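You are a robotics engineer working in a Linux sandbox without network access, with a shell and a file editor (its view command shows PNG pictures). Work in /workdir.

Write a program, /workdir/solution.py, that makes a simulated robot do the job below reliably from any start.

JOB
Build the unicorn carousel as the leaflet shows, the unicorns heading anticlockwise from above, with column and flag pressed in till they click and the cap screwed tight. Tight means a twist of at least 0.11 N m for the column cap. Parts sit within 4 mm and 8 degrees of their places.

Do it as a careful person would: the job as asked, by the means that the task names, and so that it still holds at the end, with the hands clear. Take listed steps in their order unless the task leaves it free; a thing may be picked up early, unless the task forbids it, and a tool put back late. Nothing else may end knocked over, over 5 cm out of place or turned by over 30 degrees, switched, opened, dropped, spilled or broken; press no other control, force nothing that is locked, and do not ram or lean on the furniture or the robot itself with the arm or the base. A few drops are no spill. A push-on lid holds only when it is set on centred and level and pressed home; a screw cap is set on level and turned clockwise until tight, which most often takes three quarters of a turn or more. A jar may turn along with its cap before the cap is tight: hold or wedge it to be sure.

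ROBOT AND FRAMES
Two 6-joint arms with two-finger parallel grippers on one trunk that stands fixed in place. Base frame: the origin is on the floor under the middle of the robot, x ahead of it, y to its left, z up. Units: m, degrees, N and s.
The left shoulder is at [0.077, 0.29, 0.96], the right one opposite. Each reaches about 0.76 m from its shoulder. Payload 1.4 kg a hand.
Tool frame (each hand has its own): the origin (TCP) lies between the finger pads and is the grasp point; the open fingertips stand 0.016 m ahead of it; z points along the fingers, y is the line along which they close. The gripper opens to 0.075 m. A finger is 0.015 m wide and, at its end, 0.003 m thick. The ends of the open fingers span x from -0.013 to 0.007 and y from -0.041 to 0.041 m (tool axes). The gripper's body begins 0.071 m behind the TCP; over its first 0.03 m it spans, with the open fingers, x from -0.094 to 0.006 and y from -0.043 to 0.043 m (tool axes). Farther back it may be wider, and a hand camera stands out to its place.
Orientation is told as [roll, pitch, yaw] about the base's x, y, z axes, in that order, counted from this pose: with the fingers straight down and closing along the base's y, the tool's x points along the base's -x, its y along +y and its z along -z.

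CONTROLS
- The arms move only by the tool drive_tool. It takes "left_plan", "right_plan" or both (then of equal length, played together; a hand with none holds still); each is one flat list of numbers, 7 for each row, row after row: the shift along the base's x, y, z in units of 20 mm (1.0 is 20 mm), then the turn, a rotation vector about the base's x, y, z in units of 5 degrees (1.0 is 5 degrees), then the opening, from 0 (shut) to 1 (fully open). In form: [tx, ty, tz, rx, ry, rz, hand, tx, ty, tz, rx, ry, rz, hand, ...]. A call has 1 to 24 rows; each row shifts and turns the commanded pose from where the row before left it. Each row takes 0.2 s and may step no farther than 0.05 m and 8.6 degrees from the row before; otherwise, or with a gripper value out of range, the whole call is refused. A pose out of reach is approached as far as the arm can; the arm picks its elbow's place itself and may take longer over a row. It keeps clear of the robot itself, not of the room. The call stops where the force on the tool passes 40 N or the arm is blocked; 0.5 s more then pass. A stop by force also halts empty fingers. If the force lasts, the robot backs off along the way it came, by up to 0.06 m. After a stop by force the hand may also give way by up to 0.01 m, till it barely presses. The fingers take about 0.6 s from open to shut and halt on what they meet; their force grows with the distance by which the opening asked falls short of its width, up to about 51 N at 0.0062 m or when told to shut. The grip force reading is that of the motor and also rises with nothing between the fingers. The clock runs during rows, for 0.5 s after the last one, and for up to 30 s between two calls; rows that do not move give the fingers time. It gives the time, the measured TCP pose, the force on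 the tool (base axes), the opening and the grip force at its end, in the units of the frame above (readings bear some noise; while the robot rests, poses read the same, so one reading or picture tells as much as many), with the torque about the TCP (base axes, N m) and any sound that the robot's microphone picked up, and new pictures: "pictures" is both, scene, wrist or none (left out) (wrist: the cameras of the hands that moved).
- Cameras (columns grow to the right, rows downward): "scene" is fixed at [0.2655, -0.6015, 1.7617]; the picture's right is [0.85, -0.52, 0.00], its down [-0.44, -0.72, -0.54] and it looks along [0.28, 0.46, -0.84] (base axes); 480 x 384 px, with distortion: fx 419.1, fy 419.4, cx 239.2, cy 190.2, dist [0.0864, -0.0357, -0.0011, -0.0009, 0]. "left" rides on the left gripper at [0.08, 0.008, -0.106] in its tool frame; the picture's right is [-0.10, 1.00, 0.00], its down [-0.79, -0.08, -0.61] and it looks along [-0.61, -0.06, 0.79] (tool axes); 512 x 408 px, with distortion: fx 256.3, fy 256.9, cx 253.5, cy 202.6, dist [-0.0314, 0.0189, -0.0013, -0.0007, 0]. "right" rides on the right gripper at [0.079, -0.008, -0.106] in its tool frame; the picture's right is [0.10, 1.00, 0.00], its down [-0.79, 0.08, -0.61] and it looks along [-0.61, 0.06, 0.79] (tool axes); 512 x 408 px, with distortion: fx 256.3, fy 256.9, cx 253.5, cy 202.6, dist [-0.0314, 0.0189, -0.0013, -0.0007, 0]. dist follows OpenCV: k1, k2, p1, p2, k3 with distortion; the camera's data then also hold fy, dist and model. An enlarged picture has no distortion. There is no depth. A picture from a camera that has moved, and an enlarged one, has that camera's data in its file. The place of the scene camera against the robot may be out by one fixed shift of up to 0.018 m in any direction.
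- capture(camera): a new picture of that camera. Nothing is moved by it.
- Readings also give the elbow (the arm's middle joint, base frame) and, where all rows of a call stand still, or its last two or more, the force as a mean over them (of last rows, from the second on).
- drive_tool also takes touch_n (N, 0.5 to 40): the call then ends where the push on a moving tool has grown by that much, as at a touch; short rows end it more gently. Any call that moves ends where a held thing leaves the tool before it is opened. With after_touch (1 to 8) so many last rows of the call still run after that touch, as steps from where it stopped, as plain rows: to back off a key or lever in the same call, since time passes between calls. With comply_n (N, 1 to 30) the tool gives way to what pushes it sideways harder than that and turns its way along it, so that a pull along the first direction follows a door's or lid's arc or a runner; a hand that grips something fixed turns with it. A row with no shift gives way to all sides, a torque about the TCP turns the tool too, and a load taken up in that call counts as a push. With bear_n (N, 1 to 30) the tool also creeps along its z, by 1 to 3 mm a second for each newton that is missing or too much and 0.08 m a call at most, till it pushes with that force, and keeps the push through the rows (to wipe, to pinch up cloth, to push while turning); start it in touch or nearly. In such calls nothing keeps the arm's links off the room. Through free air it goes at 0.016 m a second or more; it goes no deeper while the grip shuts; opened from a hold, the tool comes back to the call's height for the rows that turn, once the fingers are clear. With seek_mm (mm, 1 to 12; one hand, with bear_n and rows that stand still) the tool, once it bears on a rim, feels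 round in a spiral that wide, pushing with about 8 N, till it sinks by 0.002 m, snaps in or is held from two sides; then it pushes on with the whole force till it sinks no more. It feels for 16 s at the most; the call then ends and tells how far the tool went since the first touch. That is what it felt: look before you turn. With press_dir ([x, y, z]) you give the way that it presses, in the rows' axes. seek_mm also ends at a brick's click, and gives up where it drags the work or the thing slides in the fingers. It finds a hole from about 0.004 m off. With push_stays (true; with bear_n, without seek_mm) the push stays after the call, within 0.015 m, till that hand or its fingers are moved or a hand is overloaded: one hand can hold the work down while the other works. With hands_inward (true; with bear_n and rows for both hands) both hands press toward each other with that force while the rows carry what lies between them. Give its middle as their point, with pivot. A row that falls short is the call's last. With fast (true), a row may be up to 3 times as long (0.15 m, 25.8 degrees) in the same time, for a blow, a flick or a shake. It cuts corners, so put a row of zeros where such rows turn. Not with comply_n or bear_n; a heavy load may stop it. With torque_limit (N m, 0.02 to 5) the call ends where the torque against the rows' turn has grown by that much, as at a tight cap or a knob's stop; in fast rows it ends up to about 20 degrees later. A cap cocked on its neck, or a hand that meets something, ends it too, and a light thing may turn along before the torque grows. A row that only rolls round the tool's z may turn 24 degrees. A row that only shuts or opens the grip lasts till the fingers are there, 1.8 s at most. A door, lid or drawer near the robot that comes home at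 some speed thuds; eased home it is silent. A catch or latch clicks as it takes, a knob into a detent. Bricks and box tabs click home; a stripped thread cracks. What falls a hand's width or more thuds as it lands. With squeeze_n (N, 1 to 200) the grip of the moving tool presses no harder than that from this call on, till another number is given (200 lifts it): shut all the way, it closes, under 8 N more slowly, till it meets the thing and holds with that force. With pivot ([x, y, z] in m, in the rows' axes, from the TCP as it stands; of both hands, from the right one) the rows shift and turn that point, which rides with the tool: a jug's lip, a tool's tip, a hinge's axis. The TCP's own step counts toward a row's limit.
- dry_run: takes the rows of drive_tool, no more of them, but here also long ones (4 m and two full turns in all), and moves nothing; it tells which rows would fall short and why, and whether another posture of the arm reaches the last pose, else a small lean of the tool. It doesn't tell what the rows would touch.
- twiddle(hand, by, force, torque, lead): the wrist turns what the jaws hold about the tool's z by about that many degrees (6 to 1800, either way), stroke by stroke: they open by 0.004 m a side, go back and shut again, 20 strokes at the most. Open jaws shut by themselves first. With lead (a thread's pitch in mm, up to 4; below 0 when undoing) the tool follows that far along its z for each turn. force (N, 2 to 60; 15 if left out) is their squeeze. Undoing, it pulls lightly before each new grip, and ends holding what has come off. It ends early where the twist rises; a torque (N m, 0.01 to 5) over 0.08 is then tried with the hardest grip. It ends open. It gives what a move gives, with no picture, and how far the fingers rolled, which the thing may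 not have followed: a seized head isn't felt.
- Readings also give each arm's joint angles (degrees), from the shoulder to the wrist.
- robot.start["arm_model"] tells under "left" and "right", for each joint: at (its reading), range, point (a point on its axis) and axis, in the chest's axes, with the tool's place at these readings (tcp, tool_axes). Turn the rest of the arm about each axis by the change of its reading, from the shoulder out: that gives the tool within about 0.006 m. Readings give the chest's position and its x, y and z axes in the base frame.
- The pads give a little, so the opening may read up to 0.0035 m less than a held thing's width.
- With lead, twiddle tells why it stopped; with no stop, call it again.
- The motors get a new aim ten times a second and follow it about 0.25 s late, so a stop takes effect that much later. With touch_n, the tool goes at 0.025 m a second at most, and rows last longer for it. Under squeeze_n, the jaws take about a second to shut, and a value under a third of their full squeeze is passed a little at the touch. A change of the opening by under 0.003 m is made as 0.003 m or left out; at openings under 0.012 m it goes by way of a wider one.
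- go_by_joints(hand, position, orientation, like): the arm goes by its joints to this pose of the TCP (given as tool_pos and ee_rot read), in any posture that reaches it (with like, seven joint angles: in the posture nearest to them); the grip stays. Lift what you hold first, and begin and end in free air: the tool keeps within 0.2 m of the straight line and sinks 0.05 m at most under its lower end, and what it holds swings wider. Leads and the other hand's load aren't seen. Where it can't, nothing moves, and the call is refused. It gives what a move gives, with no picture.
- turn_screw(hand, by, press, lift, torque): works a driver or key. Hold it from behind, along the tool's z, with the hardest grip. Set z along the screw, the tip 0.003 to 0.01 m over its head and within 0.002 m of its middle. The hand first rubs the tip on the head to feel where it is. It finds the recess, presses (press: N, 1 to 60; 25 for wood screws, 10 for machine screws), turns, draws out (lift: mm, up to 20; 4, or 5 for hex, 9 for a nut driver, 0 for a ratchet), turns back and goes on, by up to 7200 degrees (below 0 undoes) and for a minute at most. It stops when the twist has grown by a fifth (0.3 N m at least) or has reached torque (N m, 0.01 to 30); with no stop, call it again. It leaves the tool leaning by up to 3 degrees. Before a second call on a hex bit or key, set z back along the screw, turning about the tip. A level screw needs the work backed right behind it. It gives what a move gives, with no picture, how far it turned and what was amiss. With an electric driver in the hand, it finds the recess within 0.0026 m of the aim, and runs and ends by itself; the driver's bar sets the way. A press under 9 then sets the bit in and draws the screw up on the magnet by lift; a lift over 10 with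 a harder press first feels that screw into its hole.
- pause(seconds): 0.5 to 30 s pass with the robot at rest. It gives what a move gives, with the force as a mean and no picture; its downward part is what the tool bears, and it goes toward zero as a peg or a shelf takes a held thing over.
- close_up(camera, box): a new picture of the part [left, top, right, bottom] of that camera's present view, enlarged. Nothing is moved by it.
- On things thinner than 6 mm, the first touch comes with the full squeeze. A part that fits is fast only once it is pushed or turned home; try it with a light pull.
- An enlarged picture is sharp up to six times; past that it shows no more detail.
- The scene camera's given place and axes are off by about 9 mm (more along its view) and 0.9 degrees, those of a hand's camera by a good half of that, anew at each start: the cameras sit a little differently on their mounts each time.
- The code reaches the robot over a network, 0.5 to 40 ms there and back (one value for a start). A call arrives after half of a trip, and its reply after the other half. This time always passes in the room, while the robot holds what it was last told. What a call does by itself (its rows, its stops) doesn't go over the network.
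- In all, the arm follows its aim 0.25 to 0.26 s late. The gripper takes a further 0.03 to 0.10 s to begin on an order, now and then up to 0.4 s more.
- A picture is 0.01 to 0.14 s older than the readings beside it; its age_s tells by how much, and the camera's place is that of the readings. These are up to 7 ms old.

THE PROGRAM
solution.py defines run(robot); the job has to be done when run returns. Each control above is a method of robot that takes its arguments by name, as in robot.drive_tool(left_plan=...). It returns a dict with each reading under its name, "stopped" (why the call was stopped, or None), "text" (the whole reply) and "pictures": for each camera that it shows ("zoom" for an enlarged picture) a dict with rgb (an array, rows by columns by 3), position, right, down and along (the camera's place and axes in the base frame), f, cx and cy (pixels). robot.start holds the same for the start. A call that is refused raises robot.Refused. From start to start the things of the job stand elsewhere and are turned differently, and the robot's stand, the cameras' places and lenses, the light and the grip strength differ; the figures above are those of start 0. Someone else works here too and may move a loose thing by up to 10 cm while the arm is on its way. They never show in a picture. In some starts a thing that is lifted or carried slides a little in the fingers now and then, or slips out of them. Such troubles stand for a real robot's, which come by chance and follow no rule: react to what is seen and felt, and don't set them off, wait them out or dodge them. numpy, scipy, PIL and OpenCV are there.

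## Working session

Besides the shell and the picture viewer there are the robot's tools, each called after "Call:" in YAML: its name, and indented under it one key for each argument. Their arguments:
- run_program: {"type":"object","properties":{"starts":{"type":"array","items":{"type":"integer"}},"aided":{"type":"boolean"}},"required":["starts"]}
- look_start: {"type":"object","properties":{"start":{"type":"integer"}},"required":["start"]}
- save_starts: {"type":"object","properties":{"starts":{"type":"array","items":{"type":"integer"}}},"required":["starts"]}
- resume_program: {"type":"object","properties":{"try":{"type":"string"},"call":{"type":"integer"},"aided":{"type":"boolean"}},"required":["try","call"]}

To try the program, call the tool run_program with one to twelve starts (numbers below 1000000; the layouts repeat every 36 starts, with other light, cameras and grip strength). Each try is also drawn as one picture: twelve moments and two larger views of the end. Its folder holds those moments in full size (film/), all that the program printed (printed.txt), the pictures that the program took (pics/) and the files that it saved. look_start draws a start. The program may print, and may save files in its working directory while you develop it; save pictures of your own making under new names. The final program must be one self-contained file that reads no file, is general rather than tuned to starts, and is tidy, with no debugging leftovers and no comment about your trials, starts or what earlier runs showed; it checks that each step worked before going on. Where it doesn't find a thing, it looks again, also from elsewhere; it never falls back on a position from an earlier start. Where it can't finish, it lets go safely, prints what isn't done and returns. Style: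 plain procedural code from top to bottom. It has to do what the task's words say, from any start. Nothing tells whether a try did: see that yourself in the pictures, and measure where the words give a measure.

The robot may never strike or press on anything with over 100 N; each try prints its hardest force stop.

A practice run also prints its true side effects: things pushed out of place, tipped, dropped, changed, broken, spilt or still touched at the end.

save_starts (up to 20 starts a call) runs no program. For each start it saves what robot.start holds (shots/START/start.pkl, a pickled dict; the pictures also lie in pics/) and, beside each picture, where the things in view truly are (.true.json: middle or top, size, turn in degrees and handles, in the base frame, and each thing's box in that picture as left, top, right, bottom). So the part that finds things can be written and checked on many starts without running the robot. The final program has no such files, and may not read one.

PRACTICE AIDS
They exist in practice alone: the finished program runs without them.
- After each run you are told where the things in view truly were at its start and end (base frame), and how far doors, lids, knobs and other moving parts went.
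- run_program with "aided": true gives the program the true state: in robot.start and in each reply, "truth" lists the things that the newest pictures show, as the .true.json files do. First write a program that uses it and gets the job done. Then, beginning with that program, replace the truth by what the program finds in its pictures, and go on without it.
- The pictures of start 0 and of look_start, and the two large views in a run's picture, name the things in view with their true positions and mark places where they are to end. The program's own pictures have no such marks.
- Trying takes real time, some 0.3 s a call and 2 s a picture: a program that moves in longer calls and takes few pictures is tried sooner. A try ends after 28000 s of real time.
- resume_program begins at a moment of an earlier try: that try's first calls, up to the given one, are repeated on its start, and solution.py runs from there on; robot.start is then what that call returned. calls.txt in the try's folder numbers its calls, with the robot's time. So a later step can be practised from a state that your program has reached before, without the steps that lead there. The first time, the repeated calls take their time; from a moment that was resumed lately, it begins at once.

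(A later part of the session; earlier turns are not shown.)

View /tmp/a.png

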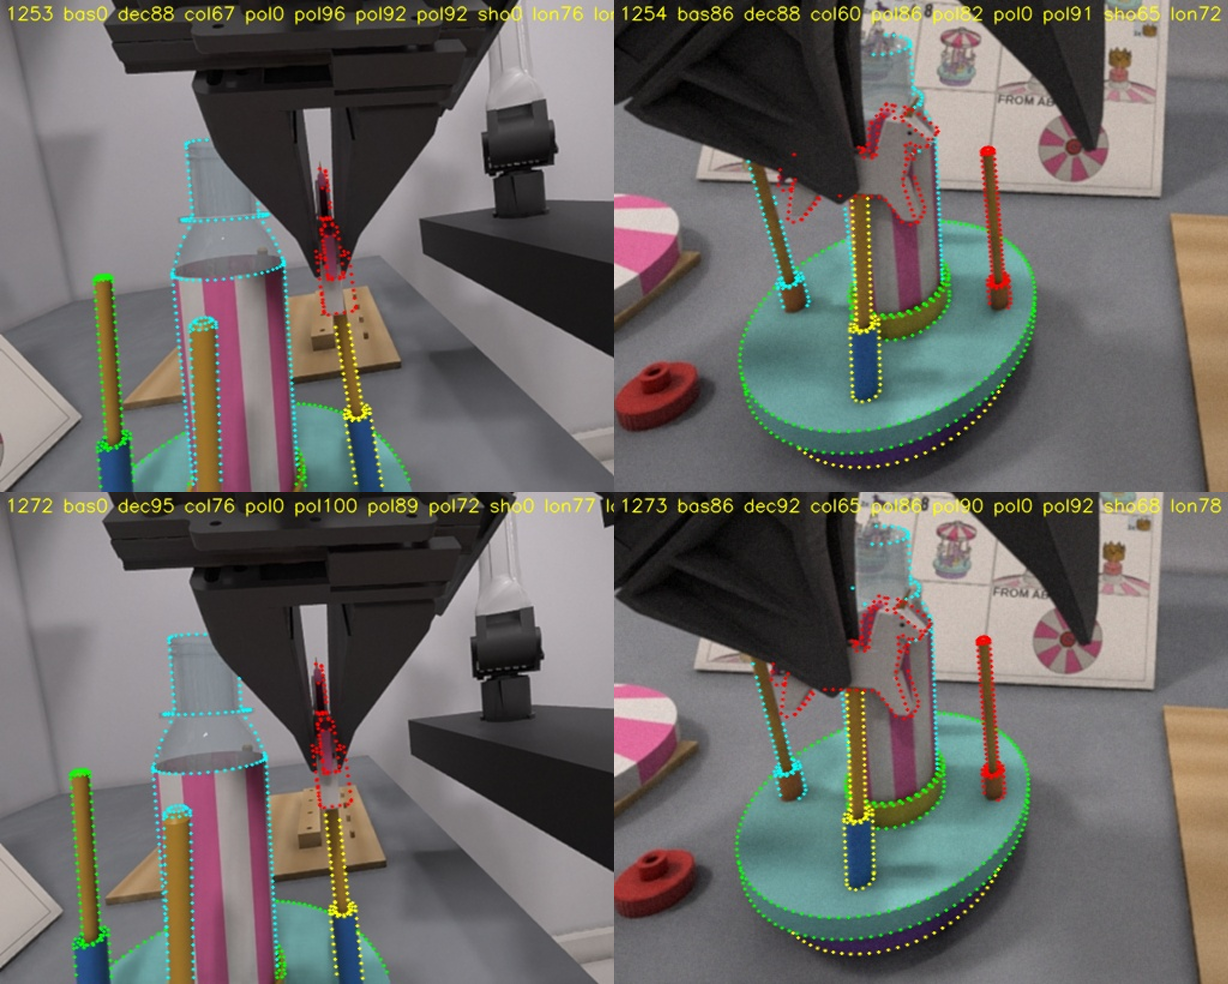

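```bash
cd /workdir; wc -l src/*; ls runs | tail -20; cat src/80_handling*
```

```text
   108 src/10_poses.py
   116 src/20_arm.py
   178 src/30_motion.py
   110 src/40_shapes.py
   157 src/45_parts.py
   164 src/50_room.py
   305 src/60_vision.py
   157 src/65_views.py
   333 src/70_search.py
   257 src/75_plans.py
   510 src/80_handling.py
   246 src/85_turning.py
   262 src/90_steps.py
    43 src/99_run.py
  2946 total
051_start5
052_start5
053_start5
054_start0
054_start3
055_start0
056_start0
057_start0
058_start0
058_start1
058_start2
058_start3
059_start5
060_start5
061_start5
062_start5
063_start1
063_start2
063_start5
063_start6
# ------------------------------------------------------------------------------- handling parts

ROUGH = np.r_[[1.2 * MM] * 3, [2 * DEG] * 3]


def approach(arm, tool, opening, squeeze):
    """Bring the open hand to a short way from a pose among things, and give that place."""
    ready = way_out(arm, tool, opening, WORLD["things"])
    if ready is None:
        raise Trouble(f"no room for the {arm['side']} hand")
    set_jaws(arm, opening, squeeze_n=squeeze)
    travel(arm, solve_joints(arm["root"], ready))
    return ready


def draw_back(arm, obstacles):
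    away = way_out(arm, tool_now(arm), arm["opening"], obstacles)
    glide(arm, shift(z=0.03) @ tool_now(arm) if away is None else away)


def grip(thing, plan):
    """Go to a part, check in a picture that it is still there, and grip it."""
    arm, before = plan["arm"], thing["pose"]
    park(other(arm))
    ready = approach(arm, before @ plan["hold"], plan["opening"], HOLDS[thing["kind"]][3])
    picture = snap(arm, middle_of(thing), thing["shape"]["radius"] + 0.02)
    share = refine(thing, [picture], [before], 5 * MM, (2.5, 3))
    colours = colour_share([picture], thing)
    lay_down(thing, [picture])
    say("take", thing["kind"], arm["side"], f"share {share:.2f} colours {colours:.2f}", md(difference(thing["pose"], before)))  #D
    if share < 0.45 or colours < 0.15 or share + colours < 0.8:
        thing.update(pose=before, sure=False)
        raise Trouble(f"the {thing['kind']} is not where it was")
    tool = thing["pose"] @ plan["hold"]
    ready = shift(*(tool - before @ plan["hold"])[:3, 3]) @ ready
    if abs(carry(inv(ready), tool_now(arm)[:3, 3])[1]) > 1.5 * MM:
        glide(arm, ready)
    glide(arm, tool)
    settle(arm, tool, np.zeros(3), ROUGH, 2)
    set_jaws(arm, 0)
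    say("  width", mm(arm["width"]), WORLD["reply"][arm["side"] + "_gripper_force"], md(difference(tool_now(arm), tool)))  #D
    arm.update(held=thing, grip=inv(plan["hold"]), taken=(thing["pose"], plan["hold"]))
    check_grip(arm)
    return arm


def take(thing, plan):
    arm = grip(thing, plan)
    glide(arm, shift(z=LIFT) @ thing["pose"] @ plan["hold"])
    check_grip(arm)


def holds_well(arm):
    width = HOLDS[arm["held"]["kind"]][0]
    return 0.8 * width - 2.5 < arm["width"] / MM < width + 2


def check_grip(arm):
    if not holds_well(arm):
        raise Trouble(f"the hand is not holding the {arm['held']['kind']} properly")


def let_go(arm, thing):
    """Open the hand and draw it back from a thing."""
    width = max(HOLDS[thing["kind"]][0] * MM, arm["width"])
    arm["held"], thing["squash"] = None, np.eye(4)
    openings = np.minimum(width + np.array([14, 10, 6]) * MM, JAW)
    free = gaps(moved_balls(tool_now(arm), hand_balls(openings)), all_but(thing))
    set_jaws(arm, openings[np.argmax(np.minimum(free, 2.5 * MM))])
    draw_back(arm, WORLD["things"])


def set_down(arm, target):
    """Lay the held part on the table."""
    thing, tool = arm["held"], target @ inv(arm["grip"])
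    travel(arm, solve_joints(arm["root"], shift(z=LIFT) @ tool))
    check_grip(arm)
    glide(arm, shift(z=-2 * MM) @ tool, learn=False)
    thing["pose"] = target
    let_go(arm, thing)


def shove(thing):
    """Push a part that cannot be gripped where it lies."""
    arm, (start, end) = plan_shove(thing)
    park(other(arm))
    approach(arm, start, 0.0, 10)
    glide(arm, start)
    settle(arm, start, 14 * MM * UP, ROUGH, 2)
    glide(arm, end, 0.005, False)
    draw_back(arm, all_but(thing))
    set_jaws(arm, 0.04)
    thing["pose"] = shift(*0.6 * (end - start)[:3, 3]) @ thing["pose"]


def rearrange(thing, goal):
    """Set a part down in one of the goal's poses; if it cannot be taken, give it a push."""
    plan = plan_transfer(thing, goal)
    if plan:
        take(thing, plan)
        set_down(plan["arm"], plan["target"])
    else:
        shove(thing)


def stand_up(unicorn):
    """Take a unicorn that lies on its side by its chest and tail, and set it on its feet."""
    kind, places = unicorn["kind"], free_places(unicorn, 4000)
    unicorn["kind"] = "fallen unicorn"
    try:
        plan = fetch(unicorn, anywhere(places[lean(places) < DEG]))
        set_down(plan["arm"], plan["target"])
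    except Trouble:
        free_hands()
        raise
    finally:
        unicorn["kind"] = kind


def fetch(thing, goal):
    """Take a part so that it can go to its goal; if need be, lay it down better first."""
    for _ in range(5):
        plan = plan_transfer(thing, goal)
        if plan:
            take(thing, plan)
            return plan
        if thing["kind"] in UNICORNS and lean(thing["pose"]) > 45 * DEG:
            stand_up(thing)
        else:
            rearrange(thing, stopover(thing, goal))
        locate(thing)
    raise Trouble(f"the {thing['kind']} cannot be taken")


def carousel():
    """The base and all that has been put on it, each after its carrier."""
    return things_of("base") + WORLD["built"]


def attach(thing, job):
    yaw = bearing((inv(job["carrier"]["pose"] @ job["seat"]) @ thing["pose"])[:3, 0])
    thing.update(carrier=job["carrier"], placed=True, sure=True, lean=np.eye(4),
                 seat=job["seat"] @ turn(Z, yaw * (job["kind"] != "pole")))
    WORLD["built"].append(thing)
    ride(carousel()[:-1])


def ride(fitted=()):
    """Put the models of the carousel's parts on their seats, except those that were just fitted."""
    for thing in carousel()[1:]:
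        if not any(thing is one for one in fitted):
            thing["pose"] = thing["carrier"]["pose"] @ thing["seat"] @ thing["lean"]


def spin_model(angle):
    deck = things_of("deck")[0]
    deck.update(seat=deck["seat"] @ turn(Z, angle), pose=deck["pose"] @ turn(Z, angle))
    ride([deck])


def find_poles(pictures, span):
    """Find how far the deck has spun, up to span degrees, and how each pole leans in its hole.

    A pole is taken to stand as before unless the pictures clearly say otherwise.
    """
    deck = things_of("deck")[0]
    spins = np.arange(-span, span + 1)
    tilts = lattice(*[np.linspace(-5, 5, 17) * DEG] * 2)
    tilts = tilts[norm(tilts, axis=1) < 5.1 * DEG]
    leans = shift(z=6 * MM) @ turn(X, tilts[:, 0]) @ turn(Y, tilts[:, 1]) @ shift(z=-6 * MM)
    totals, poles = -1.5 * np.minimum(abs(spins), 3), []
    for hole in np.array(HOLES) * MM:
        foot = deck["pose"] @ shift(*hole)
        moves = shift(*(carry(deck["pose"] @ turn(Z, spins * DEG), np.r_[hole, 0]) - foot[:3, 3]).T)
        standing_in = [pole for pole in riders(deck, "pole") if norm(pole["seat"][:2, 3] - hole) < MM]
        for picture in pictures if not standing_in else ():
            totals += rod_scores(picture, {"shape": SHAPES["hole"], "pose": foot}, moves)
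        for pole in standing_in:
            options = np.r_[leans, pole["lean"][None]]
            motions = moves[:, None] @ deck["pose"] @ pole["seat"] @ options @ inv(pole["pose"])
            scores = sum(rod_scores(picture, one, motions) for picture in pictures
                         for one in [pole] + riders(pole, *STRAWS))
            change = norm(difference(options, pole["lean"])[:, 3:], axis=1) / DEG
            scores -= 2 * change + 2 * np.minimum(change, 1)
            totals += scores.max(1)
            poles.append((pole, options[scores.argmax(1)]))
    for pole, best in poles:
        pole["lean"] = best[totals.argmax()]
    if abs(spins[totals.argmax()]) > 1.5: say("  spin found", spins[totals.argmax()], np.round(np.sort(totals)[[-1, -2, -5, 0]]))  #D
    spin_model(spins[totals.argmax()] * DEG)


def rod_scores(picture, thing, motions):
    """How much of a round thing's outline, filled with its colour, shows after each motion."""
    local, _, normals = projected(picture, thing)
    maps, poses = edge_maps(picture), motions @ thing["pose"]

    def indices(points):
        spots = np.round(pixels(picture, carry(poses, points))).astype(int) + SLIDE
        x, y = np.moveaxis(spots.clip(0, np.array(maps.shape[:0:-1]) - 1), -1, 0)
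        return y, x

    edges = maps[(directions(normals), *indices(local))]
    if not thing["shape"]["paint"]:
        return edges.sum(-1)
    colour = np.pad(coloured(picture, thing["shape"]["paint"][0][0], 0.1)
                    * uncovered(picture, picture["loads"], False), SLIDE)
    return np.sum((0.25 + edges) * colour[indices(local * UP)], -1)


def riders(carrier, *kinds):
    return [thing for thing in carousel()[1:] if thing["carrier"] is carrier and thing["kind"] in kinds]


def scene_for(thing, point):
    """The middle and radius of what has to be seen while a part's mouth is at a point."""
    base = carousel()[0]["pose"]
    if thing["kind"] == "canopy":
        return carry(base, 0.11 * UP), 0.14
    if things_of("canopy")[0]["placed"]:
        return carry(base, 0.195 * UP), 0.075
    return point + 0.35 * (carry(base, 0.04 * UP) - point), 0.1


def watch(arm, thing, point, sweep):
    """Bring the other hand's camera to where it sees a point from another side than this one's.

    The canopy hides its place, so it is watched from low down, with all of the carousel.
    """
    watcher, (centre, radius) = other(arm), scene_for(thing, point)
    obstacles = WORLD["things"] + [one for joints in [*sweep, None] for one in arm_things(arm, joints)]
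    around = np.vstack([carry(one["pose"], one["shape"]["corners"]) for one in carousel() + [thing]])
    around = RANDOM.choice(around[norm(around - centre, axis=1) < max(radius, 0.09)], 40)
    if thing["kind"] == "canopy":
        point, elevation, aims = centre, 0.2, [(0.09, (0.25, 0.45), (0, 30))] * 2
    else:
        elevation, aims = 0.5, [(size, (0.17, 0.38), (10, 65)) for size in (0.04, 0.07)]
    postures = np.vstack([viewpoints(watcher, point, *one, obstacles) for one in aims])
    blinds = [] if thing["kind"] == "canopy" else all_but(thing)
    heights = (0.002, -0.02, -0.05) if thing["kind"] in STRAWS + UNICORNS else (0.002,)
    rings = point + np.vstack([circle(0.008, height, 8) for height in heights])
    mouth = sightlines(watcher, postures, rings, blinds)[0].mean(1)
    rest = sightlines(watcher, postures, around, [])[0].mean(1)
    ways = carry(tool_pose(watcher["root"], postures), watcher["mount"][:3, 3]) - point
    own = carry(tool_now(arm), arm["mount"][:3, 3]) - point
    across = abs(np.sin(bearing(ways) - bearing(own)))
    costs = (-3 * mouth - 4 * rest - 2.5 * across + 3 * norm(ways, axis=1)
             + 1.5 * abs(unit(ways)[:, 2] - elevation) + 0.1 * effort(watcher, postures))
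    i = go_to_one(watcher, postures, costs)
    say("watch", f"seen {mouth[i]:.2f} {rest[i]:.2f} across {across[i]:.2f}", mm(ways[i]))  #D


def carousel_beliefs(parts, home, doubt):
    """That the base is within doubt mm of its home and that the other parts are on their seats."""
    return [near(parts[0], (doubt, doubt, 1.5), (0.3, 0.3, 0.1), home)] + [
        near(one, *LOOSENESS.get(one["kind"], (0.25, 0.5)), one["seat"] @ one["lean"], one["carrier"])
        for one in parts[1:]]


def find_axle(pictures):
    """Fit the parts on the carousel's axis and give them.

    The last picture finds them. Then the first one's camera is taken to be right, so that all
    comes out in its arm's own frame.
    """
    axle = [one for one in carousel() if one["kind"] in ANCHORS]
    base, camera, home = axle[0], pictures[-1]["pose"], axle[0]["home"]
    for attempt in range(5):
        jitter = RANDOM.normal(0, min(attempt, 1), 6) * np.r_[[2 * MM] * 3, DEG, DEG, 0]
        base["pose"], pictures[-1]["pose"] = nudged(home, jitter), camera
        ride()
        fit(pictures[-1:], [(axle, (8 + 4 * attempt) * MM)], carousel_beliefs(axle, home, 3 + 2 * attempt))
        fit(pictures, [(axle, 5 * MM)], carousel_beliefs(axle, home, 1 + attempt)
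            + [near(picture, 2, 0.4) for picture in pictures[1:]])
        ride(axle)
        say("  axle", f"{share_of(axle, 0):.2f} {share_of(axle, -1):.2f}", sum(one["points"] for one in axle), "base", md(difference(base["pose"], home)), "cam", md(difference(pictures[-1]["pose"], camera)))  #D
        if share_of(axle) > 0.7 - 0.04 * attempt:
            if attempt > 1 or share_of(axle[:2], 0) > 0.5:
                base["home"] = shift(*base["pose"][:2, 3], TABLE)
            return axle
    base["pose"] = home
    ride()
    raise Trouble("the carousel is not as it was")


def look(arm, point, spread=(1, 1), span=9):
    """Fit the carousel and the held part, which may be off by spread, in both hands' pictures.

    The deck may have spun by span degrees.
    """
    thing = arm["held"]
    pictures = [snap(one, *scene_for(thing, point)) for one in (arm, other(arm))]
    looked(pictures, arm, thing, spread, span)  #D
    study(pictures, thing, spread, span)
    check_grip(arm)
    if share_of([thing]) < 0.5:
        find_in_hand(arm, pictures)
    arm["grip"] = inv(tool_now(arm)) @ thing["pose"]


def find_in_hand(arm, pictures):
    """Find the held part anew; it may have slid or swung between the pads."""
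    thing, pads = arm["held"], tool_now(arm) @ shift(z=8 * MM)
    before, old = thing["pose"], share_of([thing])
    guesses = [pads @ turn(Y, swing * DEG) @ inv(pads) @ before for swing in (0, -7, 7, -15, 15, -25, 25)]
    share = refine(thing, pictures, guesses, 0.012, (6, 6))
    say("in hand", f"{old:.2f} -> {share:.2f}", md(difference(thing["pose"], before)))  #D
    if share < max(old + 0.12, 0.5):
        thing["pose"] = before
        if old < 0.3:
            raise Trouble(f"the {thing['kind']} is not to be seen in the hand")


def study(pictures, thing, spread, span):
    cameras = [near(picture, 2, 0.4) for picture in pictures[1:]]
    group = find_axle(pictures)
    base, decks = group[0], group[1:2]
    poles = []
    if decks and not things_of("canopy")[0]["placed"]:
        find_poles(pictures, span)
        poles = riders(decks[0], "pole")
        straws = [one for pole in poles for one in riders(pole, *STRAWS)]
        group = group + poles + straws
    searches, beliefs = [(group, 0)], carousel_beliefs(group, base["home"], 1) + cameras
    if thing:
        was = thing["pose"]  #D
        searches.append(([thing], 2.5 * spread[0] * MM))
        beliefs.append(near(thing, *spread))
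    fit(pictures, searches, beliefs)
    for deck in decks:
        spin = bearing((inv(base["pose"] @ deck["seat"]) @ deck["pose"])[:3, 0])
        deck["seat"] = deck["seat"] @ turn(Z, spin)
    for pole in poles:
        axis = (inv(pole["carrier"]["pose"] @ pole["seat"]) @ pole["pose"])[:3, 2]
        pole["lean"] = standing(6 * MM * UP, axis, (1, 0, 0)) @ shift(z=-6 * MM)
    ride(group)
    if thing: say("look", thing["kind"], thing["match"], thing["points"], md(difference(thing["pose"], was)))  #D
    if poles: say("  poles", *[f"{share_of([p]):.2f}{dg(difference(p['lean'], np.eye(4))[3:5]).round(1)}" for p in poles])  #D


def target_for(job, thing, height):
    """Where a held part has to be at this height in its carrier's frame.

    Round parts keep their yaw. A leaning pole is met at its top and then stood upright.
    """
    carrier, way = job["carrier"], FITS[job["kind"]]
    place = job["seat"] @ shift(z=(height + way.mouth - way.seated) * MM)
    pose = carrier["pose"] @ inv(carrier["lean"]) @ place
    if height > way.meets - 10:
        pose[:3, 3] = (carrier["pose"] @ place)[:3, 3]
    yaw = 0.0 if "unicorn" in job["kind"] else bearing((inv(pose) @ thing["pose"])[:3, 0])
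    return pose @ turn(Z, yaw) @ shift(z=-way.mouth * MM)


def mouth_of(thing, pose=None):
    return carry(thing["pose"] if pose is None else pose, FITS[thing["kind"]].mouth * MM * UP)


def bring(arm, job):
    """Carry the held part to above its place, and the other hand to where it can watch."""
    thing, goal = arm["held"], goal_for(job)
    park(other(arm))
    options = ways_to_put(arm, job["kind"], inv(arm["grip"])[None], np.zeros(1), goal, all_but(thing))
    if not options:
        raise Trouble(f"the {job['kind']} cannot be put on with this grip")
    tool = goal["poses"][options[0][1]] @ inv(arm["grip"])
    sweep = upward(arm, tool[None], np.linspace(goal["rise"], 0, 3))[0]
    travel(arm, sweep[0])
    check_grip(arm)
    watch(arm, thing, mouth_of(thing, target_for(job, thing, FITS[job["kind"]].meets)), sweep)


def aim(arm, job):
    """Bring the held part's mouth to just above its carrier's, checked in pictures.

    Its last way down is to be made by the shoulder alone, whose arc is allowed for. It is aimed a
    little short, for the soft wrist lets it slide outward as soon as it touches.
    """
    thing, way = arm["held"], FITS[job["kind"]]
    yaw = 3 if "unicorn" in job["kind"] else 20
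    tolerance = np.r_[way.slack * MM, way.slack * MM, 1.3 * MM, DEG, DEG, yaw * DEG]
    for attempt in range(5):
        target, point = target_for(job, thing, way.meets), mouth_of(thing, arm["grip"])
        joints = solve_joints(arm["root"], target @ inv(arm["grip"]))
        if np.isnan(joints).any():
            raise Trouble(f"the place of the {job['kind']} is out of reach")
        frames = link_frames(arm["root"], joints)
        x, y, z = jacobian(frames, carry(frames[6], point))[:3] @ give_for(arm, joints, point, UP)
        joints[1] -= 2.5 * MM / norm((target[:3, 3] - arm["root"][:3, 3])[:2])
        short = np.array([x, y]) * -0.7 * MM / max(np.hypot(x, y), z) * (way.released < way.meets)
        goal = shift(*short) @ tool_pose(arm["root"], joints)
        error = difference(goal @ shift(*point), tool_now(arm) @ shift(*point))
        say("aim", attempt, md(error))  #D
        if attempt and abs(error / tolerance).max() < 1.2 + 0.15 * attempt:
            return
        if norm(error[:3]) > 6 * MM:
            glide(arm, shift(z=2 * MM) @ goal)
        settle(arm, goal, point, tolerance, 5)
        say("  settled", md(difference(goal @ shift(*point), tool_now(arm) @ shift(*point))))  #D
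        look(arm, mouth_of(thing, target))


def offset_of(job, thing, height):
    """Where a part's mouth is, in mm, from where it ought to be at a height."""
    target = target_for(job, thing, height)
    return (mouth_of(thing) - mouth_of(thing, target)) @ target[:3, :3] / MM


def is_engaged(job, thing):
    offset = offset_of(job, thing, FITS[job["kind"]].meets)
    return offset[2] < -2.6 and norm(offset[:2]) < 4.2


def engage(arm, job):
    """Get the held part started on its carrier. If it stops on the chamfer, it is steered in."""
    thing, meets = arm["held"], FITS[job["kind"]].meets
    for _ in range(4):
        aim(arm, job)
        for depth in (4, 6, 7):
            if depth < 7:
                plunge(arm, job, depth)
            else:
                lower(arm, job, meets - depth)
            look(arm, mouth_of(thing), (1, 2))
            offset = offset_of(job, thing, meets)
            say("engage", offset)  #D
            if is_engaged(job, thing):
                return
            if norm(offset[:2]) > 2.2 or (depth > 4 and offset[2] > -0.8):
                break
        glide(arm, shift(z=(7 - offset[2]) * MM) @ tool_now(arm))
        look(arm, mouth_of(thing), (2, 3))
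    raise Trouble(f"the {job['kind']} does not go on")


def height_of(job, thing):
    """How high a part is in its carrier's frame, in mm."""
    return carry(inv(job["carrier"]["pose"]), thing["pose"][:3, 3])[2] / MM


def plunge(arm, job, depth):
    """Lower the held part into its carrier's mouth with the shoulder alone."""
    way = np.array([0, 1, 0, 0, 0, 0])
    drop = (height_of(job, arm["held"]) - FITS[job["kind"]].meets + depth) * MM
    joints = posture(arm)
    angle = drop / norm((arm["held"]["pose"][:3, 3] - arm["root"][:3, 3])[:2])
    rows = [np.where(way, command_for(arm, joints + way * angle * part, way), arm["command"])
            for part in (0, 0.3, 0.55, 0.8, 1)]
    drive(arm, rows)
    say("plunge", f"{height_of(job, arm['held']) - FITS[job['kind']].meets:.1f}", dg(posture(arm) - joints), arm["wrench"])  #D


def lower(arm, job, height, force=0.0):
    """Slide the held part down to a height on its carrier, leaning on it with a force."""
    thing = arm["held"]
    target = target_for(job, thing, height)
    start, end = tool_now(arm), target @ inv(arm["grip"])
    step = difference(end, start)
    count = int(norm(step[:3]) / (5 * MM)) + 3
    path = solve_joints(arm["root"], np.array([nudged(start, step * part)
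                                               for part in np.linspace(0, 1, count + 1)]))
    if leeway(path).min() < -3.5 * DEG:
        raise Trouble("the way down is out of reach")
    rows = [command_for(arm, joints, way) for joints, way in zip(path[1:], ways_along(path))]
    give = give_for(arm, path[-1], mouth_of(thing, arm["grip"]), -target[:3, 2])
    drive(arm, [row + give * min(0.3 * k, force, 1) for k, row in enumerate(rows)]
          + [rows[-1] + give * force])
    say("lower", force, f"{height_of(job, thing) - height:.1f}", md(difference(thing["pose"], target)), arm["wrench"])  #D


def thread(arm, job):
    """Draw a straw or a unicorn a little way down its pole, so that the pole stands upright.

    It is to slide the rest of the way by itself; pushed, it would bind and tip the deck.
    """
    thing, height = arm["held"], FITS[job["kind"]].released
    lower(arm, job, height)
    for _ in range(3):
        look(arm, mouth_of(thing), (1, 2))
        offset = offset_of(job, thing, height)
        say("thread", offset)  #D
        if norm(offset[:2]) < 1.3:
            break
        settle(arm, target_for(job, thing, height + offset[2]) @ inv(arm["grip"]),
               mouth_of(thing, arm["grip"]), np.r_[0.7 * MM, 0.7 * MM, 4 * MM, [1.5 * DEG] * 3], 2)


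def press(arm, point, force):
    """Press down with a point of the tool for a moment. A stop of the arm only ends that."""
    rest, give = arm["command"], give_for(arm, posture(arm), point, -force * UP)
    try:
        drive(arm, [rest + give * part for part in (0.2, 0.5, 0.8, 1, 1, 1, 1, 0.7, 0.4, 0.15, 0)])
    except Stopped:
        pass
    say("press", force, dg(give), WORLD["clicked"], arm["wrench"])  #D


def seat(arm, job):
    """Push the held part home; the column and the flag have to click."""
    thing, way, clicks = arm["held"], FITS[job["kind"]], job["kind"] in CLICKING
    for force in way.forces:
        lower(arm, job, way.released, 1.5 if clicks else force)
        if clicks and not WORLD["clicked"]:
            press(arm, mouth_of(thing, arm["grip"]), force - 1.5)
        look(arm, mouth_of(thing), (2, 3))
        offset = offset_of(job, thing, way.released)
        say("seat", force, offset)  #D
        if WORLD["clicked"] if clicks else offset[2] < 2.5:
            return
    raise Trouble(f"the {job['kind']} does not go home")
```

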